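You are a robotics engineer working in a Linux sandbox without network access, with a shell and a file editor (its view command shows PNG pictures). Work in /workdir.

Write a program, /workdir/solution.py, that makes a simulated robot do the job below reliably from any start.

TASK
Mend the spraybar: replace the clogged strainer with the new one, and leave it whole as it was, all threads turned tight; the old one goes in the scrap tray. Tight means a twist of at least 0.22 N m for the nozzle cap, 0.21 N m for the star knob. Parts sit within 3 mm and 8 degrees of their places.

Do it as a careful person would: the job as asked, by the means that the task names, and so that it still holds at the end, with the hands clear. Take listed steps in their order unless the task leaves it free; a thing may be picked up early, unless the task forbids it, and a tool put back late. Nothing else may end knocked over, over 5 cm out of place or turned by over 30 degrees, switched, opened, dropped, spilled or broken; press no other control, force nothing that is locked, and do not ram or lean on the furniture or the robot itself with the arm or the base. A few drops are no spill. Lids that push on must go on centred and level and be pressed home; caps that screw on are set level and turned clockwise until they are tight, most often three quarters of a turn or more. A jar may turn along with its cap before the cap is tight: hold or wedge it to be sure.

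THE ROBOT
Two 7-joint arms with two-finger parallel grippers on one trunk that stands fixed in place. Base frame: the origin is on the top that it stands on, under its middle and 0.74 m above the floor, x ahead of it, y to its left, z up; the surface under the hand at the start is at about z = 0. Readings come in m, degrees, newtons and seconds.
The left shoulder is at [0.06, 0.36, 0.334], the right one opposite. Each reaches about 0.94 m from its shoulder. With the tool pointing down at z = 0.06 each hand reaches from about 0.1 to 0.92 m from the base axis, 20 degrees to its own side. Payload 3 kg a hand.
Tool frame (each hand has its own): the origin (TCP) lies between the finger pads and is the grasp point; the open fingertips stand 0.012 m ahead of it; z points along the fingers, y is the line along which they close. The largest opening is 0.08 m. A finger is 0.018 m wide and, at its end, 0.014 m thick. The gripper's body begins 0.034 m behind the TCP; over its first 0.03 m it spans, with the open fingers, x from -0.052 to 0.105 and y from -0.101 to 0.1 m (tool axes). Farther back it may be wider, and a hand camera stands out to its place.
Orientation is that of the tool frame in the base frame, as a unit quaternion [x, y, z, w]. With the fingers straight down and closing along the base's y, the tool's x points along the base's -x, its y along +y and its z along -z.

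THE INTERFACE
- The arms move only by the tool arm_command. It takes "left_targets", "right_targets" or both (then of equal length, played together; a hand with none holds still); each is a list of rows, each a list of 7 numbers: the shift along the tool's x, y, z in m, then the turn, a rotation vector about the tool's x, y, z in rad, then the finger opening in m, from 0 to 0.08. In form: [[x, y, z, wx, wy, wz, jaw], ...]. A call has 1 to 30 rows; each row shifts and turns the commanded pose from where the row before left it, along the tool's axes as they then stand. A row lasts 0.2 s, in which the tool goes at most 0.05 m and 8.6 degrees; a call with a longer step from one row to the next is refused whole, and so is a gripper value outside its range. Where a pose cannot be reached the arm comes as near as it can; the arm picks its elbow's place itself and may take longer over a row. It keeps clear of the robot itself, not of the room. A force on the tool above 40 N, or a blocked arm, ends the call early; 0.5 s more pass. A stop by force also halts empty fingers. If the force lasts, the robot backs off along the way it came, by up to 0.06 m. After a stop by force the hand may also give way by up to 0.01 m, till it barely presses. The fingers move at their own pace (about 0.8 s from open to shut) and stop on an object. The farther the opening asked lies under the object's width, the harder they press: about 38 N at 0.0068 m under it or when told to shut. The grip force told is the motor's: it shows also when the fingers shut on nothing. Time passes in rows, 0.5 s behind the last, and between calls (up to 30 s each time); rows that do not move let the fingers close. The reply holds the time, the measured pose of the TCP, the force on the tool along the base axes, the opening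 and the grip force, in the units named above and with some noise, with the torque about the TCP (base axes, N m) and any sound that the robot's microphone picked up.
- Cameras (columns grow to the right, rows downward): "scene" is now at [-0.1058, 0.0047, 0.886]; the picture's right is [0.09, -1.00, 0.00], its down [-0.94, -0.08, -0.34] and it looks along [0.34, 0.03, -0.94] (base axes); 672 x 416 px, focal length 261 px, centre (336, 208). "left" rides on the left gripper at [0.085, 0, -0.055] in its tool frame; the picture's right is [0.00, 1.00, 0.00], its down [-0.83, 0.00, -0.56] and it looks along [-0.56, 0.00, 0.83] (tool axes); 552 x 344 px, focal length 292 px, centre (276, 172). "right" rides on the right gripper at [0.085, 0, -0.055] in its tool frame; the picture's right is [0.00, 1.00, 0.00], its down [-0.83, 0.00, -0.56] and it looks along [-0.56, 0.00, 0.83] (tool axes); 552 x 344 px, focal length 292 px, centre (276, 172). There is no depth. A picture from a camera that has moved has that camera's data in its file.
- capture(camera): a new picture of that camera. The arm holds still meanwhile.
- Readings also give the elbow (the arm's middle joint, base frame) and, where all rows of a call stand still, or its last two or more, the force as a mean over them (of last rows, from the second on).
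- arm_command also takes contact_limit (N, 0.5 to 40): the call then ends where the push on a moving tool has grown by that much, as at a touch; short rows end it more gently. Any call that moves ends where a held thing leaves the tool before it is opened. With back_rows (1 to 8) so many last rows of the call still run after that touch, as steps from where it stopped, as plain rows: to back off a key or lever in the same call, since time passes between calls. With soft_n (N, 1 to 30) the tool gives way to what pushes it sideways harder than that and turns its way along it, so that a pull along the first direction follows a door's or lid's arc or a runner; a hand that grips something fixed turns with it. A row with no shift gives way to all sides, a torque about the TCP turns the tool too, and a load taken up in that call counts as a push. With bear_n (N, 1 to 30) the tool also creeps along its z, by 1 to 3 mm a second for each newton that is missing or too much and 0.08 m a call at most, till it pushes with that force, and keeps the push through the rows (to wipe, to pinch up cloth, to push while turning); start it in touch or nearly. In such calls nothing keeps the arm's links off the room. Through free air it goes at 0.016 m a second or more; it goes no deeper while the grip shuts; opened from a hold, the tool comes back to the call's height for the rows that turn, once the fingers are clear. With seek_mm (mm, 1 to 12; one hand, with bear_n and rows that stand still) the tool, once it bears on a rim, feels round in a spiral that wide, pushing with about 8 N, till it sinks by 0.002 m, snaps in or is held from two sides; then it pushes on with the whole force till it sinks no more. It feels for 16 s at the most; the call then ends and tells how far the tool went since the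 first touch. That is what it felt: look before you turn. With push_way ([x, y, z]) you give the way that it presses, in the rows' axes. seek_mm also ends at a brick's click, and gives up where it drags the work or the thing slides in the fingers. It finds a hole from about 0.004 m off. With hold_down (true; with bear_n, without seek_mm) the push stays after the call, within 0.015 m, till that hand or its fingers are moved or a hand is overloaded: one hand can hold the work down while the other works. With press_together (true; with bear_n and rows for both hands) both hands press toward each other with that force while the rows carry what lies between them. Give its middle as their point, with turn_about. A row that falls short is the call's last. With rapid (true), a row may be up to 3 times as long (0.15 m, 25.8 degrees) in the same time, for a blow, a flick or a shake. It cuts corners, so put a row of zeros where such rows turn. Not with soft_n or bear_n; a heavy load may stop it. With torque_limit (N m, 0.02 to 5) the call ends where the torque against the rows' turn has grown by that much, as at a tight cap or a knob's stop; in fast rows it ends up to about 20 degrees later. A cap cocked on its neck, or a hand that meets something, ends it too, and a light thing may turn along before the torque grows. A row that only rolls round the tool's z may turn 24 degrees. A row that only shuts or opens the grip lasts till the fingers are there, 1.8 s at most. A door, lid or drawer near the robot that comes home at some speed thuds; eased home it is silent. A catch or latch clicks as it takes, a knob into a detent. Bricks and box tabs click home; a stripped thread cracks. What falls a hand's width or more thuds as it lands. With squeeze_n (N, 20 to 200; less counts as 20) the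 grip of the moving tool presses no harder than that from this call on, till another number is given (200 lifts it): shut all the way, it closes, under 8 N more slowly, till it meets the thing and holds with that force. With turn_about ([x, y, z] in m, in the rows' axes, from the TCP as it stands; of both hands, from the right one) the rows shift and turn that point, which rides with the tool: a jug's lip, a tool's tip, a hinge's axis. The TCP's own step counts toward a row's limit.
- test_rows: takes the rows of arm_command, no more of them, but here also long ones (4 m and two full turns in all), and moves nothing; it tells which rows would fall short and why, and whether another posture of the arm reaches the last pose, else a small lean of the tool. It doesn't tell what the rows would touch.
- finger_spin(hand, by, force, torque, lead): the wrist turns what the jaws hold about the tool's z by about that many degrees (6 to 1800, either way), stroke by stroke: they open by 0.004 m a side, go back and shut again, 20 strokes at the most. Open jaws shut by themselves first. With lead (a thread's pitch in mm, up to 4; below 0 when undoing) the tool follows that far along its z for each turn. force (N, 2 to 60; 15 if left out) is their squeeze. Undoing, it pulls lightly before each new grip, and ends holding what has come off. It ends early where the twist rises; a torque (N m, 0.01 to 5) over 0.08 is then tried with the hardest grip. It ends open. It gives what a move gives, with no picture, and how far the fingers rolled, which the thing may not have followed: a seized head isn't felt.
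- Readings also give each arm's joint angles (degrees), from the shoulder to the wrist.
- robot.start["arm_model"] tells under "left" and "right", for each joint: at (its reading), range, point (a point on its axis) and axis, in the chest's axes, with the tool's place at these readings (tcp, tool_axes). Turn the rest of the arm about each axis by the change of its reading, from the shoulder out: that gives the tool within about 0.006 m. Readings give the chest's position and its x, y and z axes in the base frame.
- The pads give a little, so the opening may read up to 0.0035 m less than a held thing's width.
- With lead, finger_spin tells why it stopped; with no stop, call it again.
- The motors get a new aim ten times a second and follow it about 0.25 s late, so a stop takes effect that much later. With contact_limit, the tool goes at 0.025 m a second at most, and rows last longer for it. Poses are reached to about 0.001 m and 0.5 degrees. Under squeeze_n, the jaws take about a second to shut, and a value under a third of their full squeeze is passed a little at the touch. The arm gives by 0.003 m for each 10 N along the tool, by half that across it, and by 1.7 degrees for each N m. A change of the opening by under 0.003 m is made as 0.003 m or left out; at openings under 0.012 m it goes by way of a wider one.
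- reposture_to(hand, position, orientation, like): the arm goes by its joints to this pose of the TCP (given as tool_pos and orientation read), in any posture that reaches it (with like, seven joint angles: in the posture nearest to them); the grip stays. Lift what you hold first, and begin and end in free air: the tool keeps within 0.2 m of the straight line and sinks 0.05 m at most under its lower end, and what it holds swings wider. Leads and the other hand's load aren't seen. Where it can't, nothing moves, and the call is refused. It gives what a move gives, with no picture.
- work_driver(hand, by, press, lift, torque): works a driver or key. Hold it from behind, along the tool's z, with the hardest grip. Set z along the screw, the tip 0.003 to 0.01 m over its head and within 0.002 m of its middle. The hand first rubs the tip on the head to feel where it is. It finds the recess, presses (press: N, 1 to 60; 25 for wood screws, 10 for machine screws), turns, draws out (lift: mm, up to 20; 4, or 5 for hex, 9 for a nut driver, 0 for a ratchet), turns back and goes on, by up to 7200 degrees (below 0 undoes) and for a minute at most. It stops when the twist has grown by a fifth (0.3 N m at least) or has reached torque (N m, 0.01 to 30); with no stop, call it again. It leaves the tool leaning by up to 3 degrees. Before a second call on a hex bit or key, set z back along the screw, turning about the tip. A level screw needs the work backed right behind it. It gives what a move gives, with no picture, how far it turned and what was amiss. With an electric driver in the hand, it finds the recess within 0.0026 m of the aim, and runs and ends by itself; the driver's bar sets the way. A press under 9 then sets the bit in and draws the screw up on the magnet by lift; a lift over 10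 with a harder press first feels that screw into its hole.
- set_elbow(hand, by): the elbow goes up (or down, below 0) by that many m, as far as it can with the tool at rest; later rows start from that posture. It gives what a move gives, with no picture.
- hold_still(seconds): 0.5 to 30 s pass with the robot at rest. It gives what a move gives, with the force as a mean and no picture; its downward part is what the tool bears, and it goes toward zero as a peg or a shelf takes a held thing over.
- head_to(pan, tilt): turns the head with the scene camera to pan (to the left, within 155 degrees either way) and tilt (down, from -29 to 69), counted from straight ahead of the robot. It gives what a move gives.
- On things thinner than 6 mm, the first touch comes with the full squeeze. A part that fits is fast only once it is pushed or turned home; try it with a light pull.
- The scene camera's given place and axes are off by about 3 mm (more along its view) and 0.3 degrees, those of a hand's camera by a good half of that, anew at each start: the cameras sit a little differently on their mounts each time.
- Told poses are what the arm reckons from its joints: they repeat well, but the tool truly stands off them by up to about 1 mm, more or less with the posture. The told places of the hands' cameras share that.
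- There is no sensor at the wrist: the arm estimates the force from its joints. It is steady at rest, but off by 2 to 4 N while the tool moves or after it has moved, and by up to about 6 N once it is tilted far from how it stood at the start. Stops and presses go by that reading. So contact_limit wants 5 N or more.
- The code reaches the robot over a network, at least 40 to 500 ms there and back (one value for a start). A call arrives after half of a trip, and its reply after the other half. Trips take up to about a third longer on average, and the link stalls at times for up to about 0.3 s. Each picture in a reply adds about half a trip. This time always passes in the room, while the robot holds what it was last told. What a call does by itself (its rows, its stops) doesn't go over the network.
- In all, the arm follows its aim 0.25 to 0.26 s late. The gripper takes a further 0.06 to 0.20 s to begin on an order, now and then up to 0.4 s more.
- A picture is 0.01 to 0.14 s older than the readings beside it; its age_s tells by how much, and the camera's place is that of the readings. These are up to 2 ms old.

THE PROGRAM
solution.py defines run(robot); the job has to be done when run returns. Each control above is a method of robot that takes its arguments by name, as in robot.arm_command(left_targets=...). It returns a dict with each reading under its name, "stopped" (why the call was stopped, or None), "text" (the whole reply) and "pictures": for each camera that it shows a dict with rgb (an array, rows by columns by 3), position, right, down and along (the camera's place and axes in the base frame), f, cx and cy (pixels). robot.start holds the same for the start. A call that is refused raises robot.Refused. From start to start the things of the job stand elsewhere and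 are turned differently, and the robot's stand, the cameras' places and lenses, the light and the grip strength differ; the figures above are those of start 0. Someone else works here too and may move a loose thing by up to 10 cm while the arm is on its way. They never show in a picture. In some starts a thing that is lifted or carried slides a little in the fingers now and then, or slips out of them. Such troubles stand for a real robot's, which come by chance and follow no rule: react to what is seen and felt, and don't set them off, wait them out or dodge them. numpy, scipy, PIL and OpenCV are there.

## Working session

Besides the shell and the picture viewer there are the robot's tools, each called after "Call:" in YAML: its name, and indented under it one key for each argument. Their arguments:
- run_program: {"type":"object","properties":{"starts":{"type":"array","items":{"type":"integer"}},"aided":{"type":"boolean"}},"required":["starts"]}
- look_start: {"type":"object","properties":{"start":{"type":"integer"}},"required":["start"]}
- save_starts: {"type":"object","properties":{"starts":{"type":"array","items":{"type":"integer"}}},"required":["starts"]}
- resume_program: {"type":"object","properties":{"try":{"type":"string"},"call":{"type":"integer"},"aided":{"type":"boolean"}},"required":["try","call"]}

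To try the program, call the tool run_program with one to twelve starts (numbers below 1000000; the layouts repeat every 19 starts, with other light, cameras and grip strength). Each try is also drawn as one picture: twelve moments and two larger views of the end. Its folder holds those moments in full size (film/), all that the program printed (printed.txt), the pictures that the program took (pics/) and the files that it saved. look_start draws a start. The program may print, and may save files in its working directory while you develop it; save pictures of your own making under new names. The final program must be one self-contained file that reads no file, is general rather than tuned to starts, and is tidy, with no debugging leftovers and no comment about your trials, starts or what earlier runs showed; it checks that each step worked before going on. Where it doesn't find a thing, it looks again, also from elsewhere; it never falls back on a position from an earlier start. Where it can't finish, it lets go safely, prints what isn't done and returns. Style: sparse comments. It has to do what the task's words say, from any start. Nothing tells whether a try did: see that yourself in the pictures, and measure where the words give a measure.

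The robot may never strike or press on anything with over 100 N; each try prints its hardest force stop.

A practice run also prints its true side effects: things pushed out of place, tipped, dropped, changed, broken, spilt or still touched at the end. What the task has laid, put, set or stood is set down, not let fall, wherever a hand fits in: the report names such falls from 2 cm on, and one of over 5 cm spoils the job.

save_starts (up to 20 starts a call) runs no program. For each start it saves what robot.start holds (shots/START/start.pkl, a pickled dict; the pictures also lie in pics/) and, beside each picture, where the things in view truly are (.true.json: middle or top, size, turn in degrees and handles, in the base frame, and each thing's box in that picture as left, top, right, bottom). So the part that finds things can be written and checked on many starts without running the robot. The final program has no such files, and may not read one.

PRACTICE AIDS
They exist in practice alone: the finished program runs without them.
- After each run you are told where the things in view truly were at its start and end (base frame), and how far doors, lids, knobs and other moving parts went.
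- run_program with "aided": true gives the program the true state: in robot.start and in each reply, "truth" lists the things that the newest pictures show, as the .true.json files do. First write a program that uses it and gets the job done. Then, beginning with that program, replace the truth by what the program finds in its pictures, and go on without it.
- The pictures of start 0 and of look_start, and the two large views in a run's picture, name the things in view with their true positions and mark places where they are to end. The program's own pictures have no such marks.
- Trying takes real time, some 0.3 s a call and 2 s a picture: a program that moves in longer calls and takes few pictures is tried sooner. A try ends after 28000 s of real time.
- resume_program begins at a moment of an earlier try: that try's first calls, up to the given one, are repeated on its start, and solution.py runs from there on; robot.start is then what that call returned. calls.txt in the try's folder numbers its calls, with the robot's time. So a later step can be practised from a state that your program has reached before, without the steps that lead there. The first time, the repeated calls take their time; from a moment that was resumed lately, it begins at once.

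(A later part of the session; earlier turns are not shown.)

```bash
cd /workdir/dev; cat parts.py room.py grip.py
```

```text
@dataclass(frozen=True)
class Kind:
    """The shape of a thing; heights count along its axis from its foot."""
    height: float
    radius: float
    colour: str = ''
    length: float = 0.0   # of things that aren't round
    profile: tuple = ()   # (height, radius) of the circles that outline it
    patch: tuple = ()     # the same for its coloured portion, if that is not all of it
    rims: tuple = ()      # the same for the circles that show as edges
    faces: tuple = ()     # the same for those on its two ends
    slopes: tuple = (90,)  # of its axis, for each way that it can rest
    steady: float = 13.0  # degrees from which it settles into one of those
    width: float = 0.0    # between the jaws
    band: tuple = ()      # heights between which it has that width
    grip: float = 0.0     # height of the TCP in an upright grip
    lowest: float = 0.0   # height that the fingers stay above
    seat: float = 0.0     # height of its foot over the bench when it is in place
    entry: float = 0.0    # how far above that it first meets the bar
    thread: float = 0.0   # how far above that its thread starts
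    pitch: float = 0.0    # mm a turn
    slant: float = 2.0    # degrees that the tool may lean from its axis while it is put in place
    short: float = 0.004  # how far above its seat, or the start of its thread, it counts as entered


KNOB = Kind(0.018, 0.016, 'gold',
            profile=((0.0, 0.0088), (0.006, 0.0153), (0.018, 0.0153)), patch=((0.018, 0.0083),),
            rims=((0.0, 0.0088), (0.006, 0.015), (0.018, 0.015)),
            faces=((0.0, 0.004), (0.0184, 0.0042), (0.0184, 0.0083)),
            slopes=(90, 0, -90), steady=28, width=0.031, band=(0.007, 0.017), grip=0.016, lowest=0.003,
            seat=0.096, entry=0.010, thread=0.007, pitch=1.25, short=0.002)
KNOB_BODY = replace(KNOB, colour='black', patch=())
CAP = Kind(0.030, 0.017, 'gold',
           profile=((0.0, 0.016), (0.0015, 0.017), (0.0255, 0.017), (0.03, 0.014)),
           rims=((0.001, 0.0172), (0.0265, 0.0172), (0.03, 0.0145)), faces=((0.0, 0.0127), (0.03, 0.007)),
           slopes=(90, 0, -90), steady=28, width=0.034, band=(0.01, 0.026), grip=0.024, lowest=0.005,
           seat=0.060, entry=0.042, thread=0.008, pitch=3.0)
TIP = Kind(0.024, 0.0105, 'gold',
           profile=((0.0, 0.004), (0.005, 0.0105), (0.008, 0.0105), (0.021, 0.0063), (0.024, 0.0045)),
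           rims=((0.005, 0.0104), (0.008, 0.0104), (0.024, 0.0046)), faces=((0.024, 0.002),),
           slopes=(90, 52, -16), width=0.0125, band=(0.01, 0.021), grip=0.0215, lowest=0.009,
           seat=0.078, entry=0.005, slant=16, short=0.0028)
STRAINER = Kind(0.034, 0.0105, 'blue',
                profile=((0.0, 0.0068), (0.0255, 0.0105), (0.034, 0.0105)),
                patch=((0.0235, 0.0065), (0.0255, 0.0105), (0.034, 0.0105)),
                rims=((0.0, 0.0065), (0.025, 0.0106), (0.034, 0.0104)), faces=((0.034, 0.0046),),
                slopes=(90, 8, -90), width=0.021, band=(0.026, 0.034), grip=0.0375, lowest=0.02,
                seat=0.049, entry=0.026, slant=47, short=0.012)
CLOGGED = replace(STRAINER, colour='brown', patch=(), grip=0.0388, lowest=0.0266)
GUARD = Kind(0.014, 0.025, length=0.412,
             width=0.05, band=(0.003, 0.014), grip=0.016, lowest=0.002, seat=0.082, entry=0.024)
TRAY = Kind(0.028, 0.055, 'red', length=0.13)
BLOCK = Kind(0.03, 0.035, 'wood', length=0.09)

TRAY_FLOOR = 0.004
BENCH_HALF = 0.75
STUDS = np.array([-0.188, 0.188])
NOZZLES = np.array([-0.135, -0.045, 0.045, 0.135])


def circle(radius, z=0.0, count=24):
    angles = np.arange(count) * 2 * np.pi / count
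    return np.stack([radius * np.cos(angles), radius * np.sin(angles), np.full(count, z)], 1)


def lattice(*ranges):
    return np.stack(np.meshgrid(*ranges, indexing='ij'), -1).reshape(-1, len(ranges))


class Prism(NamedTuple):
    """An upright box, grown sideways by a radius."""
    middle: np.ndarray
    top: float
    axes: np.ndarray = np.eye(3)
    half: tuple = (0.0, 0.0)
    radius: float = 0.0
    bottom: float = 0.0


class Part:
    """A loose thing: where its foot is, how it is turned, and where on the bar it belongs."""

    def __init__(self, name, kind, foot=None):
        self.name, self.kind = name, kind
        self.foot, self.axes, self.mounted = foot, np.eye(3), False
        self.seat = self.finder = None
        self.overturned = False
        x, y, levels = kind.length / 2, kind.radius, (0.0, kind.height)
        if kind.length:
            self.skin = lattice(np.linspace(-x, x, 25), [-y, 0, y], [0.0])
            self.outline = lattice([-x + 0.002, x - 0.002], [-y + 0.002, y - 0.002], levels)
        else:
            self.skin = np.vstack([circle(r, z, 12) for z, r in kind.profile])
            self.outline = np.vstack([circle(r, z) for z, r in kind.patch or kind.profile])

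    def assign(self, place, axes, mounted=True):
        self.seat = np.array([place[0], place[1], self.kind.seat])
        if mounted:
            self.foot, self.axes, self.mounted = self.seat, axes, True

    def flatten(self):
        self.foot, self.axes = self.foot * [1, 1, 0], about_z(heading(self.axes[:, 0]))

    def rise(self, axes):
        """How high its foot is over its lowest point when it is so turned."""
        return -(axes[..., 2, :] @ self.skin.T).min(-1)

    @property
    def middle(self):
        return self.foot + self.axes[:, 2] * self.kind.height / 2

    @property
    def standing(self):
        return abs(self.axes[2, 2]) > 0.95

    def prism(self):
        kind = self.kind
        if kind.length:
            top = self.foot[2] + (self.outline @ self.axes[2]).max()
            return Prism(self.middle, top, about_z(heading(self.axes[:, 0])), (kind.length / 2, kind.radius))
        top = self.foot[2] + (self.skin @ self.axes[2]).max()
        half = 0.0 if self.standing else kind.height / 2 - kind.radius / 2
        return Prism(self.middle, top, about_z(heading(self.axes[:, 2])), (half, 0.0), kind.radius)

    def solids(self):
        whole = self.prism()
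        if self.kind is not TRAY:
            return [whole]
        walls = (0.004, whole.half[1]), (whole.half[0], 0.004)
        return [whole._replace(middle=whole.middle + side * (whole.half[k] - 0.004) * whole.axes[:, k], half=walls[k])
                for k in (0, 1) for side in (-1, 1)]


# Points on the gripper's body, its connector, the camera with its strut, and the wrist, in the tool's frame.
ACROSS, BACK = np.linspace(-0.102, 0.102, 22), [-0.049, -0.065, -0.08, -0.095]
HAND = np.vstack([lattice(np.linspace(-0.016, 0.016, 4), ACROSS, [-0.034]),
                  lattice([-0.0235, 0.0235], ACROSS, BACK),
                  lattice([-0.01, 0.01], ACROSS[[0, -1]], BACK),
                  lattice([-0.033, -0.044, -0.054], np.linspace(-0.02, 0.02, 5), BACK),
                  lattice([-0.03, 0.03, 0.04, 0.049], [0.0], [-0.041]),
                  lattice([0.082, 0.093, 0.105], [-0.012, 0, 0.012], [-0.049]),
                  lattice(np.linspace(0.035, 0.112, 7), np.linspace(-0.02, 0.02, 4), [-0.066, -0.09]),
                  lattice([-0.025, 0.025], [-0.09], [-0.11, -0.15]),
                  *(circle(0.048, z, 12) for z in np.linspace(-0.1, -0.292, 7))])
# How far the forearm's side plate stands out toward the other arm, on its way to the wrist.
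FOREARM_PLATE = np.array([0.035, 0.05, 0.06, 0.068])
ROBOT = ('mast', 'left', 'right', 'shoulders')
DETOURS = np.array([[0.1, 0, 0], [0, -0.1, 0], [0, 0.1, 0], [-0.1, 0, 0],
                    [0.1, -0.15, 0], [0.1, 0.15, 0], [0.22, 0, 0]])


def fingers(opening):
    """Points on the fingers, for one opening or for many."""
    one = np.vstack([lattice([-0.009, 0, 0.009], [0.0, 0.014], [0.012, 0.0, -0.012]),
                     lattice([-0.0105, 0.0105], [0.026], [-0.028])])
    one = one + np.multiply.outer(opening, [[0.0, 0.5, 0.0]])
    return np.concatenate([one, one * [1, -1, 1]], -2)


def near(points, prisms, within):
    """For each prism: the points that come that near its footprint, and their level distances from it."""
    x, y, z = np.float32(points.T).copy()
    for prism in prisms:
        axes = prism.axes[:2, :2]
        extent = np.abs(axes) @ prism.half + prism.radius + within
        which = np.flatnonzero(z < prism.top + within)
        for values, middle, half in zip((y, x), prism.middle[1::-1], extent[::-1]):
            which = which[np.abs(values[which] - middle) < half]
        out = np.maximum(np.abs((points[which, :2] - prism.middle[:2]) @ axes) - prism.half, 0)
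        yield prism, which, np.maximum(np.hypot(*out.T) - prism.radius, 0)


def distance(points, prisms, beyond=0.1):
    """From each point to the nearest prism, up to `beyond`."""
    flat = points.reshape(-1, 3)
    nearest = np.full(len(flat), beyond)
    for prism, which, gap in near(flat, prisms, beyond):
        z = flat[which, 2]
        nearest[which] = np.minimum(nearest[which], np.hypot(gap, z - z.clip(prism.bottom, prism.top)))
    return nearest.reshape(points.shape[:-1])


def clearance(p, R, points, prisms):
    """Of points in the tool's frame, at each pose."""
    points = np.broadcast_to(points, (len(p), *points.shape[-2:]))
    chunks = np.array_split(np.arange(len(p)), len(p) // 1000 + 1)
    placed = (p[k, None] + points[k] @ R[k].transpose(0, 2, 1) for k in chunks)
    return np.concatenate([distance(chunk, prisms, 0.025).min(1) for chunk in placed])


class Room:
    """Everything that the arms have to keep clear of."""

    def __init__(self, arms):
        self.things = {'mast': [Prism(np.zeros(3), 0.14, half=(0.058, 0.048)), Prism(np.zeros(3), 1.0, radius=0.033)]}
        self.shoulders = {}
        for arm in arms:
            hub, parked = arm.chain.shoulder, about_z(-arm.chain.side * PARKED_JOINTS[0])
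            self.things[arm.name] = [Prism(hub, 0.16, radius=0.101), Prism(hub, 0.4, radius=0.073)]
            self.shoulders[arm] = Prism(hub, 0.41, parked, (0, 0.075), 0.072, bottom=0.255)
        self.parts = []

    def add_bar(self, origin, axes, opened=None):
        """The bar's frame has x along it, toward the left, and y toward the robot."""
        def prism(x, y, top, half=(0, 0), radius=0.0, bottom=0.0):
            return Prism(origin + axes @ [x, y, 0], top, axes, half, radius, bottom)
        clamp = (0.05, (0.0125, 0.0345), 0.0), (0.056, (0, 0.024), 0.007), (0.106, (0, 0), 0.0065)
        self.things['bar'] = [prism(-0.015, 0, 0.049, (0.228, 0.0127))]
        self.things['bar'] += [prism(x, 0, *shape) for x in STUDS for shape in clamp]
        self.things['necks'] = [prism(x, 0, 0.075, radius=0.0145) for x in NOZZLES]
        self.things['nozzles'] = [prism(x, 0, top, radius=radius) for x in NOZZLES if x != opened
                                  for top, radius in ((0.09, 0.017), (0.102, 0.007))]
        # Behind the bar: stock at the back of the bench, the wall, and the shelf with its brackets.
        self.things['back'] = [prism(0, -1 - front, top, (2, 1), bottom=bottom) for front, bottom, top in (
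            (0.36, 0.0, 0.21), (0.52, 0.0, 2.0), (0.32, 0.66, 2.0), (0.42, 0.57, 2.0))]

    def add_leaflet(self, foot, axes):
        _, back, height = LEAFLET_SLOPE
        self.things['leaflet'] = [Prism(foot + axes[:, 1] * (back * step / 12 - 0.2) / 2, height * (step + 1) / 12,
                                        axes, (0.213, (0.2 + back * step / 12) / 2)) for step in range(12)]

    def prisms(self, arm=None, without=()):
        prisms = [prism for name, group in self.things.items() if name not in without for prism in group]
        prisms += [prism for other, prism in self.shoulders.items() if other is not arm and 'shoulders' not in without]
        parts = [part for part in self.parts if part.foot is not None and part not in without]
        return prisms + [prism for part in parts for prism in part.solids()]

    def loose(self, but=None):
        return [part for part in self.parts if part is not but and part.foot is not None and not part.mounted]

    def forearm_clear(self, arm, q, without):
        joints, axes = arm.chain.forward(q)[2:]
        forearm = np.linspace(joints[:, 3], joints[:, 5], 8)
        links = np.concatenate([forearm, [joints[:, 5] + side * axes[:, 5] for side in (-0.015, 0.015)]])
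        plate = forearm[-4:] - arm.chain.side * FOREARM_PLATE[:, None, None] * axes[:, 5]
        return ((distance(links, self.prisms(arm, without)).min(0) > 0.062)
                & (distance(plate, self.prisms(arm, ROBOT)).min(0) > 0.08)
                & (np.concatenate([links, plate])[..., 2].min(0) > 0.08))

    def strain(self, arm, p, R, q=None, margin=5.0):
        """A cost for the arm's posture at each pose, infinite where the arm can't go."""
        q, good = arm.chain.inverse(p, R, q, margin)
        slack = np.minimum(q - arm.chain.low, arm.chain.high - q)
        cost = np.maximum(0, 18 - slack).sum(1) / 26 + (np.abs(q[:, 4]) + np.abs(q[:, 2])) / 200
        return np.where(good & self.forearm_clear(arm, q, [arm.name]), cost, np.inf)

    @staticmethod
    def overpass(p, R, points, prisms, floor):
        """Heights for a track of poses that pass over everything, no higher than need be; or None."""
        ends = clearance(p[[0, -1]], R[[0, -1]], points, prisms) - 0.0005
        need = np.minimum(ends[0] + 0.15 * apart(p, p[0]), ends[1] + 0.15 * apart(p, p[-1])).clip(0.001, 0.016)
        placed = p[:, None] * [1, 1, 0] + points @ R.transpose(0, 2, 1)
        flat = placed.reshape(-1, 3)
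        z = floor - placed[..., 2].min(1)
        if floor > 0.03:
            z = np.maximum(z, p[[0, -1], 2].min())
        for prism, which, gap in near(flat, [prism for prism in prisms if not prism.bottom], 0.016):
            which = which[gap < need[which // len(points)]]
            np.maximum.at(z, which // len(points), prism.top + need[which // len(points)] - flat[which, 2])
        z[[0, -1]] = p[[0, -1], 2]
        z = maximum_filter1d(z, 3)
        steps = np.arange(len(z))
        z = (z - 0.025 * np.abs(steps[:, None] - steps)).max(1)
        overhangs = [prism for prism in prisms if prism.bottom]
        clear = distance(placed + z[:, None, None] * UP, overhangs, 0.02).min(1) >= need
        return z if z.max() < 0.37 and clear.all() else None

    def ways(self, arm, p1, R1, points, prisms, floor):
        """Ways to the pose, direct or by a place where there is room to turn; the low and short ones first."""
        q1, p0 = arm.chain.inverse(p1, R1)[0][0], arm.told[0]
        low = max(p0[2], p1[2], 0.16) + 0.02
        detours = [*((p0 + p1) / 2 + DETOURS), *(p0 + DETOURS[:4]), *(p1 + DETOURS[:4])]
        for vias, ceiling in (([None], low), ([None, *detours], np.inf)):
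            tracks = []
            for via in vias:
                p, R, seeds = arm.sweep(p1, R1, q1, via)
                z = self.overpass(p, R, points, prisms, floor)
                if z is not None and z.max() < ceiling:
                    tracks.append((z.max() + len(z) / 2000, np.c_[p[:, :2], z], R, seeds))
            for _, p, R, seeds in sorted(tracks, key=lambda track: track[0]):
                if np.isfinite(self.strain(arm, p, R, seeds, margin=1.0)[1:]).all():
                    clear = self.forearm_clear(arm, arm.chain.trace(p, R, arm.q), ROBOT)
                    if clear[clear.argmax():].all():
                        yield [*zip(p, R), (p1, R1)]


YAWS = np.arange(0.0, 360.0, 15.0)
PAD = lattice([-0.009, 0.009], [-0.5, 0.5], [-0.009, 0.012])
ROLLS = (0, -12, 12, -24, 24)
LEANS = lattice(np.arange(-45, 61, 0.25), ROLLS)
LEANING = facing(0, LEANS[:, 0]) @ about_x(LEANS[:, 1])
TIPS_BELOW, HAND_BELOW = (-(LEANING[:, 2] @ points.T).min(1) for points in (fingers(0.02), HAND))


class Hold(NamedTuple):
    """A part's foot and axes in the tool's frame."""
    foot: np.ndarray
    axes: np.ndarray

    @property
    def lean(self):
        return np.degrees(np.arccos(np.clip(-self.axes[2, 2], -1, 1)))


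def clamped(part, foot, axes, p, R):
    """The hold once the jaws have centred the part between them."""
    foot, axes = R.T @ (foot - p), R.T @ axes
    height = part.kind.height / 2 if abs(axes[1, 2]) > 0.7 else np.mean(part.kind.band)
    return Hold(foot - (foot + height * axes[:, 2]) * [0, 1, 0], axes)


def grips(part, tight):
    """Poses of the tool for gripping the part, the opening to come with, and a cost for each.

    The tight ones, for cramped places, are also skewed, off centre, shallow or from end to end."""
    kind, axis = part.kind, part.axes[:, 2]
    base = heading(part.axes[:, 0] if part.standing else axis)
    tilts = (0, -8, 8, -15, 15) if part.mounted else (0, -8, 8, -15, 15, -21, 25, -27, 35, 45)
    if kind.length:
        offsets, depths = (np.linspace(-0.15, 0.15, 61), (0.008, 0.012)) if tight else ([0], [0.008])
        options = lattice([0, 180], [0], [0], offsets, depths)
    elif tight:
        options = lattice(np.arange(0, 360, 5), (*tilts, -35, 53, 60), ROLLS, (0, -0.006, 0.006), (0.005, 0.009))
    else:
        options = lattice(YAWS if part.standing else [0, 180], tilts, [0], [0], [0.008 if part.standing else 0.004])
    yaw, tilt, roll, offset, depth = options.T
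    R = part.axes @ facing(yaw) if kind.length else facing(base + yaw, tilt) @ about_x(roll)
    skew = np.abs(R[:, :, 1] @ axis)
    endwise = (skew > 0.93) & (roll == 0)
    width = np.where(endwise, kind.height, kind.width)
    p = part.foot + np.where(endwise, kind.height / 2, kind.grip - 0.008)[:, None] * axis
    p = p - R[:, :, 2] * depth[:, None] - R[:, :, 0] * offset[:, None]

    pads = PAD * np.stack([np.ones(len(p)), width, np.ones(len(p))], 1)[:, None] @ R.transpose(0, 2, 1)
    if axis[2] > -0.9:
        p += np.outer(np.maximum(0, kind.lowest - ((p - part.foot)[:, None] + pads).dot(axis).min(1)) * ~endwise, axis)
    jaw = width + (0.007 if tight else 0.012) + 0.016 * np.where(endwise, np.sqrt(1 - skew.clip(0, 1) ** 2), skew)
    floor = part.foot[2] - part.rise(part.axes) + 0.002
    p[:, 2] = np.maximum(p[:, 2], floor - (fingers(jaw) @ R[:, 2, :, None]).min((1, 2)))

    cost = 1.6 * np.abs(np.sin(np.radians(tilt))) + np.abs(roll) / 12 + 4 * np.where(endwise, 1, skew)
    if kind.length:
        return p, R, jaw, cost + 30 * np.abs(offset) + 500 * (depth - 0.008)
    bite = np.where(endwise, 1.0, bitten(part, p, R))
    good = (endwise | (skew < 0.43)) & (bite > 0.3)
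    return p[good], R[good], jaw[good], (cost + 3 * (1 - bite) + 100 * np.abs(offset))[good]


def bitten(part, p, R):
    """The share of the part's band that the worse placed of the two pads covers."""
    axis = part.axes[:, 2]
    across = R[:, :, 1] - np.outer(R[:, :, 1] @ axis, axis)
    band = part.foot + np.outer(np.linspace(*part.kind.band, 12), axis)
    shares = []
    for side in (-0.5, 0.5):
        x, _, z = ((band + (side * part.kind.width * across - p)[:, None]) @ R).transpose(2, 0, 1)
        shares.append(((np.abs(x) < 0.0075) & (np.abs(z - 0.001) < 0.0107)).mean(1))
    return np.minimum(*shares)


def touches(part):
    """Poses and openings of the tool that have the lowest fingertip on the part's top, and a cost for each."""
    options = lattice(np.arange(0, 360, 5), (0, -12, 12, -24, 24, 40), ROLLS, (0, 0.025, 0.05, 0.08), (-1, 1))
    yaw, tilt, roll, jaw, side = options.T
    R, points = facing(yaw, tilt) @ about_x(roll), fingers(jaw)
    heights = (points * R[:, None, 2]).sum(2)
    lowest = (heights < heights.min(1, keepdims=True) + 0.0005) & (points[..., 1] * side[:, None] >= 0)
    good = lowest.any(1)
    touch = (points * lowest[..., None]).sum(1)[good] / lowest[good].sum(1, keepdims=True)
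    p = np.r_[part.middle[:2], part.prism().top] - (R[good] @ touch[..., None])[..., 0]
    return p, R[good], jaw[good], (np.abs(tilt) / 30 + np.abs(roll) / 15)[good]


def rests(part, hold, level):
    """(Cost, tool axes at no yaw, height of the TCP) for each way to put a part so held down on that level."""
    axes = LEANING @ hold.axes
    slopes = np.degrees(np.arcsin(axes[:, 2, 2].clip(-1, 1)))
    z = level + part.rise(axes) - LEANING[:, 2] @ hold.foot
    gap = np.maximum(0, np.maximum(level + TIPS_BELOW, 0.005 + HAND_BELOW) - z)
    for slope in part.kind.slopes if level <= TRAY_FLOOR else (90,):
        miss = np.abs(slopes - slope) / part.kind.steady
        cost = 2.6 * miss + (90 - slope) / 6 + 700 * gap + np.abs(LEANS) @ [1 / 50, 1 / 12]
        cost[(miss > 1) | (gap > 0.006)] = np.inf
        k = cost.argmin()
        if np.isfinite(cost[k]):
            yield cost[k], LEANING[k], z[k] + gap[k]
```

```bash
cd /workdir/dev; cat job.py
```

```text
BENCH = lattice(np.arange(6, 66), np.arange(-72, 73), [0]).reshape(60, -1, 3) * 0.01
SURVEY = {'right': (((0.47, -0.38), 10), ((0.30, -0.03), 25)), 'left': (((0.45, 0.45), 12), ((0.29, 0.22), 27))}
MEETING = np.array([0.42, 0.0, 0.41])
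TWIST = 0.4


class Lost(Trouble):
    """The part is not in the hand, or not where it was thought to be."""


def looking_at(point, away, R):
    """Where the TCP is when the hand's camera has the point in the middle of its picture."""
    return point - R @ (CAMERA_AT + away * CAMERA_ALONG)


def tightness(gap, least):
    return np.where(gap < least, np.inf, 3 * np.maximum(0, 1 - gap / 0.02) ** 2)


class Job:
    def __init__(self, robot):
        self.arms = [Arm(robot, 'right'), Arm(robot, 'left')]
        self.room = Room(self.arms)
        self.arm = self.held = self.hold = self.bar = self.bar_axes = None
        self.bare, self.decoys = np.zeros(BENCH.shape[:2], bool), []
        self.knobs = [Part('right knob', KNOB), Part('left knob', KNOB)]
        self.guard, self.cap, self.tip = Part('guard', GUARD), Part('cap', CAP), Part('tip', TIP)
        self.old, self.new = Part('clogged strainer', CLOGGED), Part('new strainer', STRAINER)
        self.tray, self.block = Part('tray', TRAY), Part('block', BLOCK)
        self.room.parts = [*self.knobs, self.guard, self.cap, self.tip, self.old, self.new, self.tray, self.block]

    # Moving about

    def use(self, arm):
        if arm is not self.arm:
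            if self.arm:
                self.home()
                self.arm.posture(PARKED_JOINTS)
            self.arm = arm
            arm.posture(READY_JOINTS)

    def home(self):
        if not self.go(*self.arm.ready):
            self.arm.move(np.maximum(self.arm.p, [-1, -1, 0.3]), contact_limit=15)
        self.arm.posture(READY_JOINTS)

    def way(self, p, R, lift=0.0):
        """Poses that lead to `lift` above (p, R), from where the arm can go on down; or None."""
        arm = self.arm
        points = [HAND, fingers(arm.opening if self.held else arm.jaw)]
        if self.held:
            points.append(self.hold.foot + self.held.skin @ self.hold.axes.T)
        ways = self.room.ways(arm, p + lift * UP, R, np.vstack(points), self.room.prisms(arm, [self.held]),
                              0.018 if self.held else 0.04)
        return next((poses for poses in islice(ways, 3) if arm.can_follow(poses + [(p, R)])), None)

    def go(self, p, R, lift=0.0, jaw=None):
        """Travels to `lift` above the pose; tells whether it got there."""
        arm = self.arm
        if jaw is not None and not self.held:
            arm.jaw = min(0.08, float(jaw))
        for _ in range(2):
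            poses = self.way(p, R, lift)
            if poses is None:
                return False
            arrived = arm.follow(poses)
            self.feel_hold()
            if arrived:
                return True
            arm.move(np.maximum(arm.p, [-1, -1, 0.2]), contact_limit=15)
            if arm.knocks > 3:
                raise Trouble(f'the {arm.name} hand keeps running into something')
            arm.posture(arm.chain.inverse(arm.p, arm.R)[0][0])
        return False

    def go_best(self, p, R, costs, lift=0.0, jaws=0.08):
        """Travels to the cheapest of the poses that an arm gets to; gives its index, or None."""
        for arm in sorted(costs, key=lambda arm: costs[arm].min(initial=np.inf)):
            cost = costs[arm].copy()
            for _ in range(min(14, np.isfinite(cost).sum())):
                k = cost.argmin()
                self.use(arm)
                if self.go(p[k], R[k], lift, np.broadcast_to(jaws, len(p))[k]):
                    return k
                cost += 0.7 * (swing(R, R[k]) < 12)
                cost[k] = np.inf
        return None

    def rate(self, arm, p, R, points, without=(), least=0.003):
        """A cost for each pose, infinite where the hand doesn't fit or reach."""
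        cost = tightness(clearance(p, R, points, self.room.prisms(arm, without)), least)
        cost[p[:, 2] + (R[:, 2] @ HAND.T).min(1) < 0.004] = np.inf
        for at in (p, np.maximum(p, [-1, -1, 0.15])):
            fits = np.isfinite(cost)
            if fits.any():
                cost[fits] += self.room.strain(arm, at[fits], R[fits]) / 2
        return cost + 0.6 * (arm is not self.arm)

    # Looking

    def survey(self):
        for arm in self.arms:
            hub, z = arm.chain.shoulder, np.clip(arm.p[2], 0.30, 0.35)
            out = unit((arm.p - hub) * [1, 1, 0])
            drawn_in = np.r_[(arm.p - 0.03 * out)[:2], z], np.r_[(hub + 0.37 * out)[:2], 0.34]
            arm.follow([(p, arm.R) for p in drawn_in], jaw=0.08)
        self.arms[1].posture(PARKED_JOINTS)
        views = []
        for shift in ((0, 0), (-0.03, 0.1), (-0.03, -0.1)):
            for arm in self.arms:
                if self.arm:
                    self.arm.posture(PARKED_JOINTS)
                self.arm = arm
                arm.posture(READY_JOINTS)
                for place, tilt in SURVEY[arm.name]:
                    arm.move(looking_at(np.r_[np.add(place, shift), 0], 0.54, facing(0, tilt)), facing(0, tilt))
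                    views.append(arm.look())
                arm.posture(READY_JOINTS)
            count, middle, yaw = max(map(find_bar, views), key=lambda found: found[0])
            if count > 3.3:
                break
        else:
            raise Trouble('the spraybar was not found')
        self.set_bar(middle, about_z(yaw))
        for knob, x in zip(self.knobs, STUDS):
            knob.assign(middle + x * self.bar_axes[:, 0], self.bar_axes)
        leaflet = find_leaflet(views, middle, self.bar_axes)
        if leaflet:
            self.room.add_leaflet(*leaflet)
        for part in (self.tray, self.block, self.new):
            self.spot(part, views)
        for view in views:
            pixels = view.project(BENCH)
            self.bare |= view.inside(pixels) & (pixels[..., 1] < 245) & (view.lookup(view.saturation, pixels) < 0.15)

    def set_bar(self, middle, axes):
        self.bar, self.bar_axes = middle, axes
        self.room.add_bar(middle, axes)
        self.guard.assign(middle, axes)

    def lookalikes(self, part):
        """Solids that may show patches of the part's colour."""
        alike = part.kind.colour in ('gold', 'brown')
        prisms = self.room.prisms(without=[part, self.held] if alike else [*self.room.parts, 'bar', 'necks', 'nozzles'])
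        ends = [Prism(self.bar + side * (BENCH_HALF + 2) * self.bar_axes[:, 0], 0.04, self.bar_axes, (2, 4))
                for side in (-1, 1)]
        return [prism for prism in prisms if not prism.bottom] + ends + self.decoys

    def spot(self, part, views, within=np.inf):
        """Notes where the part rests, if one of the pictures shows it."""
        if part.kind is GUARD:
            match, foot, axes = find_guard(views[0], GUARD_EDGES[part.overturned], part.foot, part.axes, 0.012)
            found = match > 0.53
        else:
            supports = [] if part.kind.length else [
                other.prism()._replace(top=TRAY_FLOOR) if other is self.tray else other.prism()
                for other in (self.guard, self.tray, self.block) if other.foot is not None]
            fits = [find_resting(view, part, within, self.lookalikes(part), supports) for view in views]
            misfit, foot, axes = min(fits, key=lambda fit: fit[0])
            found = misfit < 1.2
            if found and min(axes[2, 2], part.axes[2, 2]) > 0.95 and not part.kind.length:
                axes = about_z(heading(part.axes[:, 0]))
        if found:
            part.foot, part.axes, part.mounted = foot, axes, False
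        return found

    def spot_on_seat(self, part, view):
        """Notes how high the part sits on its seat, if the picture shows it there."""
        kind = part.kind
        above = kind.thread or 0.006
        match, foot, _ = refine(view, part, part.seat + above / 2 * UP, self.bar_axes, self.bar_axes,
                                [0.002, 0.002, above / 2 + 0.005, 0])
        found = match > 0.45 and (kind is GUARD or coloured(view, part, foot, self.bar_axes))
        if found:
            part.foot, part.mounted = np.r_[part.seat[:2], foot[2]], True
            if part.axes[2, 2] < 0.99 or kind is GUARD:
                part.axes = self.bar_axes
        return found

    def spot_guard(self, view, point):
        """Notes how the guard lies, if the picture shows it round the point and pictures from other sides agree."""
        guard = self.guard
        flat = about_z(heading(guard.axes[:, 0]))
        match, foot, axes = find_guard(view, GUARD_EDGES[False], point * [1, 1, 0], flat, 0.2)
        if match < 0.2:
            return False
        yaw = self.arm.yaw
        views = [view, *filter(None, (self.view_of(foot, 0.32, yaw + side * YAWS[4:12], (0, 15)) for side in (1, -1)))]
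        fits = {overturned: gauge_guard(views, overturned, foot, axes) for overturned in GUARD_EDGES}
        overturned = fits[True][0] > fits[False][0]
        match, foot, axes = fits[overturned]
        if match < 0.78:
            return False
        guard.foot, guard.axes, guard.mounted, guard.overturned = foot, axes, False, overturned
        if foot[2] + guard.rise(axes) < 0.008:
            guard.flatten()
        return True

    def view_of(self, point, away, yaws=YAWS, tilts=(0, 15, 30)):
        """A picture of the point from the handiest direction, or None if there is none."""
        turns = lattice(yaws, tilts)
        R = facing(turns[:, 0], turns[:, 1])
        p = looking_at(point, away, R)
        sight = point + np.linspace(0.035 / away, 1, 40)[:, None, None] * (p + R @ CAMERA_AT - point)
        hidden = distance(sight, self.room.prisms(without=self.room.loose())).min(0) < 0.008
        base = np.where(p[:, 2] > 0.36, np.inf, 2.0 * hidden + 0.5 * (p[:, 2] > 0.3))
        costs = {arm: base + self.rate(arm, p, R, np.vstack([HAND, fingers(0.08)]), least=0.012)
                 + (swing(R, arm.R) / 350 if arm is self.arm else 0.9)
                 for arm in ([self.arm] if self.held else self.arms)}
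        return None if self.go_best(p, R, costs) is None else self.arm.look()

    def search(self, part):
        """Looks for a part, from close by its last place first and then farther afield."""
        last = self.bar + 0.2 * self.bar_axes[:, 0] if part.foot is None else part.foot * [1, 1, 0]
        looks = [(last, 0.3, YAWS)] + [(last, 0.33, YAWS[k:k + 4]) for k in range(0, 24, 4)]
        looks += [(self.bar + self.bar_axes @ [x, y, 0], 0.45, YAWS) for y in (0.08, -0.12) for x in (0.3, 0.0, -0.3)]
        by_seat = part.seat is not None and apart(last, part.seat) < 0.03
        for count, (point, away, yaws) in enumerate(looks):
            if by_seat and count in (0, 3):
                view = self.view_of(part.seat + part.kind.height * UP, 0.17, YAWS[12:] if count else YAWS)
                if view and self.spot_on_seat(part, view):
                    return
            view = self.view_of(point, away, yaws)
            within = 0.15 if count < 3 and part.foot is not None else np.inf
            if view and (self.spot_guard(view, point) if part is self.guard else self.spot(part, [view], within)):
                for thing in (self.tray, self.block):
                    self.spot(thing, [view], 0.15)
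                return
        raise Trouble(f'the {part.name} was not found')

    def calibrate(self, knob):
        """Finds how the hand's camera sits from pictures of a knob from several sides."""
        arm, top, working = self.arm, knob.foot + KNOB.height * UP, self.arm.told[1]
        views, pixels = [], []
        for offsets in ([0], [-105, -85, -65], [105, 85, 65], [0]):
            R = about_z(offsets) @ working
            p = np.tile(top + (0.024 if views else 0.06) * UP, (len(R), 1))
            cost = self.rate(arm, p, R, HAND, least=0.01) + np.arange(len(R))
            if self.go_best(p, R, {arm: cost}) is not None:
                view = arm.look()
                foot, misfit = find_level(view, knob, top - KNOB.height * UP, 0.02)
                if misfit < 2.0:
                    top = foot + KNOB.height * UP
                    views.append(view)
                    pixels.append(view.project(top))
        if len(views) < 3:
            return

        def misses(x):
            for view in views:
                view.remount(x[:6])
            seen = [view.project([x[6], x[7], top[2]]) - pixel for view, pixel in zip(views, pixels)]
            return np.r_[np.concatenate(seen) / 0.7, x[:3] / 0.002, x[3:6] / 0.003]
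        x = least_squares(misses, np.r_[np.zeros(6), top[:2]], x_scale=0.001, loss='soft_l1').x
        arm.mount = x[:6]
        knob.assign(x[6:], knob.axes)

    # Taking hold

    def placings(self, arm, part, hold, places, yaws):
        """Poses of the tool, with costs, that put a part so held down at the places; each way of resting in turn."""
        ways = list(rests(part, hold, places[0, 2])) or [(np.inf, facing(0), places[0, 2] + part.kind.grip)]
        cost, lean, z = (np.repeat(column, len(places), 0) for column in zip(*ways))
        R = about_z(np.tile(yaws, len(ways))) @ lean
        p = (np.tile(places, (len(ways), 1)) - R @ hold.foot) * [1, 1, 0] + np.outer(z, UP)
        if part.kind is GUARD and places[0, 2] > 0:
            cost += 4.0 * (R @ hold.axes[:, 0] @ self.bar_axes[:, 0] < 0)
        return p, R, cost + self.rate(arm, p, R, HAND, [part])

    def goals(self, part, goal):
        """Places, and yaws of the tool there."""
        if goal == 'tray':
            options = lattice([-0.025, 0, 0.025], [-0.015, 0, 0.015], YAWS[::2])
            return self.tray.foot + (options * [1, 1, 0]) @ self.tray.axes.T + TRAY_FLOOR * UP, options[:, 2]
        yaws = heading(self.bar_axes[:, 0]) + (np.array([0.0, 180.0]) if part.kind is GUARD else YAWS)
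        return np.tile(part.seat + part.kind.thread * UP, (len(yaws), 1)), yaws

    def onward(self, arm, part, p, R, cost, goal):
        """Adds to the costs of the best grips what it takes to reach the goal with them; the others get infinite."""
        total, known = np.full(len(cost), np.inf), {}
        for k in np.argsort(cost)[:np.isfinite(cost).sum()]:
            hold = clamped(part, part.foot, part.axes, p[k], R[k])
            key = tuple(hold.axes[:, 0 if part.kind is GUARD else 2].round(2))
            if key not in known and cost[k] < total.min() + 1:
                if goal is None:
                    known[key] = min((rest[0] for rest in rests(part, hold, 0.0)), default=np.inf)
                elif goal == 'tray' or hold.lean < part.kind.slant:
                    known[key] = self.placings(arm, part, hold, *self.goals(part, goal))[2].min()
            total[k] = cost[k] + known.get(key, np.inf)
        return total + 1.5 * (goal == 'seat' and arm is not part.finder)

    def fitting_grips(self, part, tight, failed=()):
        """Poses and openings of the grips that the fingers have room for, and their costs for each arm."""
< truncated lines 296-467 >
...      taker.posture(PARKED_JOINTS)
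        self.feel_hold()
        giver.posture(READY_JOINTS)

    # Setting down

    def lower(self, part, place, yaw):
        """Lowers the held part onto the place beneath it; tells how far above that it has stopped."""
        arm = self.arm
        self.look_at_hold()
        p, R, _ = self.placings(arm, part, self.hold, place[None], [yaw])
        p, R = min(zip(p, R), key=lambda pose: swing(pose[1], arm.R))
        arm.settle(np.r_[p[:2], max(arm.told[0][2], p[2] + 0.005)], R)
        if arm.move(p + 0.004 * UP, step=0.0025, contact_limit=8):
            arm.move(p - 0.006 * UP, step=0.0012, contact_limit=8)
        self.feel_hold()
        return arm.p[2] - p[2]

    def let_go(self):
        arm, part = self.arm, self.held
        part.foot, part.axes = self.held_pose()
        self.held, arm.told = None, (arm.p, arm.R)
        arm.move(arm.p, jaw=arm.opening + 0.013)

    def set_down(self, part, place, yaw):
        """Tells whether the place was free and bore the part."""
        if not -0.005 < self.lower(part, place, yaw) < 0.012:
            self.arm.shift(0.02 * UP, step=0.008)
            return False
        self.let_go()
        self.arm.withdraw()
        if part is self.guard:
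            part.flatten()
        if not self.spot(part, [self.arm.look()], 0.1):
            self.search(part)
        return True

    def free_places(self, part, wanted, relay):
        """Places for the held part on bare bench, well apart from the rest, with yaws of the tool and costs."""
        places = BENCH[::2, ::2].reshape(-1, 3)
        places = places[np.abs(apart(places, self.arm.chain.shoulder) - 0.5) < 0.27]
        turns = wrap(YAWS[::2])
        yaws = self.arm.yaw + turns
        shape = part.skin[::2] if part.kind is GUARD else circle(part.kind.radius + 0.005, 0.0, 8)
        points = places[:, None, None] + shape @ about_z(yaws).transpose(0, 2, 1)
        cells = np.rint((points - BENCH[0, 0])[..., :2] / 0.01).astype(int).clip(0, np.array(self.bare.shape) - 1)
        room = distance(points, self.room.prisms(without=[part]), 0.07).min(2)
        inland = np.abs((places - self.bar) @ self.bar_axes[:, 0]) < BENCH_HALF - 0.2
        good = self.bare[cells[..., 0], cells[..., 1]].all(2) & (room > 0.02) & inland[:, None]
        for other in self.room.loose(but=part):
            good &= distance(points, [other.prism()]).min(2) > (0.09 if other in (self.new, wanted) else 0.04)
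        cost = 6 * apart(places, self.arm.p if relay or part.seat is None else part.seat)[:, None] + 14 * (0.07 - room)
        cost = np.where(good, cost + np.abs(turns) / (60 if part.kind is GUARD else 600), np.inf)
        best = np.argsort(cost.min(1))[:good.any(1).sum()]
        best = np.r_[best[:150], best[150::6]]
        places, yaws, cost = np.repeat(places[best], len(yaws), 0), np.tile(yaws, len(best)), cost[best]
        if relay and len(best):
            regrips = [self.rate(arm, places + part.kind.grip * UP, facing(yaws), HAND, [part], 0.006)
                       + 0.5 * (arm is not part.finder) for arm in self.arms]
            cost += np.min(regrips, 0).reshape(cost.shape).min(1, keepdims=True)
        return places, yaws, cost.ravel()

    def park(self, part, wanted=None, relay=None):
        """Puts the held part on the bench, away from the wanted one; on a relay, where a better grip can be had."""
        places, yaws, cost = self.free_places(part, wanted, relay)
        if len(places):
            p, R, strain = self.placings(self.arm, part, self.hold, places, yaws)
            at = np.arange(len(p)) % len(places)
            cost, options = cost[at] + strain, []
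            for _ in range(40):
                k = cost.argmin()
                if np.isinf(cost[k]) or len(options) == 6:
                    break
                poses = self.way(p[k], R[k], 0.016)
                if poses:
                    after = self.prospect(part, p[k], R[k], relay) if relay else 0.0
                    options.append((cost[k] + after + 8 * max(point[2] for point, _ in poses), k))
                cost[(apart(places, places[at[k]])[at] < 0.07) & ((swing(R, R[k]) < 70) | bool(poses))] = np.inf
            for _, k in sorted(options):
                if self.go(p[k], R[k], 0.016) and self.set_down(part, places[at[k]], yaws[at[k]]):
                    return
        raise Trouble(f'no room for the {part.name}')

    def in_tray(self, part):
        floor = self.tray.prism()
        return distance(part.middle * [1, 1, 0], [floor._replace(half=np.subtract(floor.half, 0.005))]) == 0

    def discard(self, part):
        """Sets the held part down in the tray; tells whether it has."""
        for _ in range(3):
            places, yaws = self.goals(part, 'tray')
            p, R, cost = self.placings(self.arm, part, self.hold, places, yaws)
            k = self.go_best(p, R, {self.arm: cost + 15 * np.resize(apart(places, self.tray.foot), len(p))}, 0.06)
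            if k is None:
                return False
            expected = self.tray.foot
            if not self.spot(self.tray, [self.arm.look()], 0.15):
                self.search(self.tray)
            elif apart(self.tray.foot, expected) < 0.01:
                self.arm.move(p[k] + 0.016 * UP, step=0.015)
                self.feel_hold()
                return self.set_down(part, places[k % len(places)], yaws[k % len(places)])
        return False

    def seat(self, part):
        """Lowers the held part into its place, feeling for the way in if it catches; tells whether it is in."""
        arm, kind = self.arm, part.kind
        places, yaws = self.goals(part, 'seat')
        p, R, cost = self.placings(arm, part, self.hold, places, yaws)
        lift = kind.entry - kind.thread + 0.014
        cost = cost + 0.3 * np.abs(R[:, :, 0] @ self.bar_axes[:, 0]) + swing(R, arm.R) / 1000
        k = self.go_best(p, R, {arm: cost}, lift)
        if k is None:
            return False

        def caught():
            self.look_at_hold()
            return self.held_pose()[0][2] > places[k, 2] + kind.short
        if self.lower(part, places[k], yaws[k]) > kind.short and caught():
            arm.follow([arm.told], rest=2, bear_n=8, seek_mm=4, push_way=(arm.told[1].T @ -UP).tolist())
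            arm.told = arm.p, arm.R
            self.feel_hold()
            if caught() and kind is not KNOB:
                arm.shift(lift * UP, step=0.008)
                return False
        part.mounted = True
        return True

    def bring(self, part, goal, wanted=None):
        """Takes a part to its goal: 'seat', 'tray', or None for a free place on the bench."""
        for _ in range(14):
            try:
                direct = self.take(part, goal, wanted)
                if goal is None:
                    return self.park(part, wanted)
                if direct and part.overturned:
                    self.turn_over(part)
                if not (direct and not part.overturned and (self.seat(part) if goal == 'seat' else self.discard(part))):
                    self.park(part, relay=goal)
            except Lost as trouble:
                print(trouble)
                self.arm.move(np.maximum(self.arm.p + 0.03 * UP, [-1, -1, 0.1]), jaw=0.08, step=0.02)
                self.search(part)
                if goal is None and part.foot[2] < (0 if part is self.guard else part.rise(part.axes)) + 0.002:
                    return None
                if part is self.cap and goal and not part.mounted and not self.is_home(self.tip):
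                    self.fit(self.tip)
                if goal == 'tray':
                    continue
            if part.mounted if goal == 'seat' else goal == 'tray' and self.in_tray(part):
                return None
        raise Trouble(f'could not bring the {part.name} to its place')

    # Threads

    def upright_over(self, part, lift):
        """Brings the handiest arm over the part's seat, fingers down, turned so that the wrist has room to roll."""
        R = facing(heading(self.bar_axes[:, 0]) + YAWS)
        p = np.tile(part.foot + part.kind.grip * UP, (len(R), 1))
        costs = {}
        for arm in self.arms:
            cost = self.rate(arm, p, R, HAND, [part])
            costs[arm] = cost + sum(np.roll(cost.clip(0, 5), k) for k in range(-3, 4)) / 3
            costs[arm] -= 2.0 * (arm is part.finder or (part.kind is KNOB and arm.mount is None))
        if self.go_best(p, R, costs, lift) is None:
            raise Trouble(f'the {part.name} is out of reach')

    def straddle(self, part):
        """Puts the open fingers round a threaded part on the bar, on its axis."""
        kind = part.kind
        self.upright_over(part, 0.06 if kind is KNOB else 0.03)
        arm, R = self.arm, self.arm.told[1]
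        if part.finder is None:
            part.finder = arm
            if arm.mount is None and kind is KNOB:
                self.calibrate(part)
            else:
                for lift in (0.06, 0.026) if kind is KNOB else (0.03,):
                    self.go(part.seat + kind.grip * UP, R, lift)
                    place, misfit = find_level(arm.look(), part, part.seat, 0.02 if kind is KNOB else 0.008)
                    if misfit < 2:
                        part.assign(place, part.axes)
        self.go(part.foot + kind.grip * UP, R, 0.026, kind.width + 0.016)
        arm.settle(part.foot + kind.grip * UP, R)

    def screw(self, part, way, until, **options):
        """Turns a part up (-1) or down (1) its thread, the hand on its axis; tells whether it came to the end."""
        arm, kind = self.arm, part.kind
        gone = 0.0
        while gone < 2.2 * kind.thread:
            reply = arm.spin(by=way * 1080, lead=way * kind.pitch, **options)
            if until in reply['text']:
                return True
            gone += max(abs(reply['fingers rolled']), 180) / 360 * kind.pitch / 1000
            height = min(gone, kind.thread) if way < 0 else max(kind.thread - gone, 0.002)
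            arm.settle(part.seat + (kind.grip + height) * UP, facing(arm.yaw))
        return False

    def unscrew(self, part):
        self.straddle(part)
        arm = self.arm
        if not self.screw(part, -1, 'come off', force=30, torque=1.0):
            raise Trouble(f'the {part.name} does not come off')
        self.grasped(part, clamped(part, arm.p - part.kind.grip * UP, part.axes, arm.p, arm.R))

    def tighten(self, part):
        """Tells whether the twist rose to the torque."""
        if self.hold.lean > 3 or abs(self.hold.foot[2] - part.kind.grip) > 0.004:
            self.let_go()
            part.foot = np.r_[part.seat[:2], part.foot[2]]
            self.arm.withdraw()
        if not self.held:
            self.straddle(part)
        self.held = None
        return self.screw(part, 1, 'torque asked', force=25, torque=TWIST)

    # The job

    def find_clogged(self):
        for x in (0.0, 0.08, -0.08):
            view = self.view_of(self.bar + self.bar_axes @ [x, 0, 0.05], 0.3)
            if view:
                tag = (view.on_level(np.argwhere(view.mask('orange'))[:, ::-1], 0.048) - self.bar) @ self.bar_axes
                along = tag[(np.abs(tag[:, 1]) < 0.035), 0]
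                votes = (np.abs(along[:, None] - NOZZLES) < 0.04).sum(0)
                if votes.max() > 40 and votes.max() > 0.7 * votes.sum():
                    if self.new.foot is None:
                        self.spot(self.new, [view])
                    return NOZZLES[votes.argmax()]
        raise Trouble('the tag on the clogged nozzle was not found')

    def remove_guard(self):
        right, left = (knob.seat * [1, 1, 0] for knob in self.knobs)
        self.set_bar((left + right) / 2, about_z(heading(left - right)))
        self.bring(self.guard, None)
        self.guard.finder = self.arm

    def remove_cap(self):
        x = self.find_clogged()
        self.room.add_bar(self.bar, self.bar_axes, opened=x)
        for part in (self.cap, self.tip, self.old):
            part.assign(self.bar + x * self.bar_axes[:, 0], self.bar_axes)
        self.bring(self.cap, None)
        for part in (self.tip, self.old, self.new):
            part.assign(self.cap.seat, self.bar_axes, mounted=part is not self.new)
            part.finder = self.cap.finder

    def discard_old(self):
        if self.tray.foot is None:
            self.search(self.tray)
        try:
            self.bring(self.old, 'tray')
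        except Trouble:
            if self.held or not self.in_tray(self.old):
                raise

    def is_home(self, part):
        """Looks, twice if need be, whether the part is all the way down on its seat."""
        for view in (self.arm.look, partial(self.view_of, part.seat + part.kind.height * UP, 0.16, tilts=(0,))):
            view = view()
            if view and self.spot_on_seat(part, view) and part.foot[2] < part.seat[2] + 0.003:
                part.foot = part.seat
                return True
        self.search(part)
        return part.mounted and part.foot[2] < part.seat[2] + 0.003

    def fit(self, part):
        """Puts a part back on the bar and makes sure that it is home, and tight if it has a thread."""
        for _ in range(4):
            self.bring(part, 'seat')
            tight = self.tighten(part) if part.kind.thread else True
            if self.held:
                self.let_go()
            self.arm.move(np.maximum(self.arm.told[0], [-1, -1, part.seat[2] + part.kind.grip + HOVER]), step=0.012)
            if self.is_home(part) and tight:
                return
        raise Trouble(f'the {part.name} does not go home')

    def steps(self):
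        return [('find the spraybar', self.survey),
                *((f'take off the {knob.name}', partial(self.bring, knob, None)) for knob in self.knobs),
                ('take off the guard', self.remove_guard),
                ('take off the cap', self.remove_cap),
                ('take out the tip', partial(self.bring, self.tip, None)),
                ('put the clogged strainer in the tray', self.discard_old),
                *((f'fit the {part.name}', partial(self.fit, part))
                  for part in (self.new, self.tip, self.cap, self.guard, *self.knobs[::-1]))]

    def stand_down(self):
        """Puts down whatever is in the hand and moves clear."""
        with suppress(Trouble):
            if self.held:
                self.park(self.held)
        if self.held:
            self.arm.move(self.arm.p * [1, 1, 0], step=0.004, contact_limit=8)
            self.let_go()
            self.arm.withdraw()
        if self.arm:
            self.home()


def run(robot):
    job = Job(robot)
    steps = job.steps()
    try:
        while steps:
            steps[0][1]()
            steps.pop(0)
    except (Trouble, robot.Refused) as trouble:
        print(f'Stopped: {trouble}. Not done:', '; '.join(name for name, _ in steps))
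    with suppress(Trouble, robot.Refused):
        job.stand_down()
```

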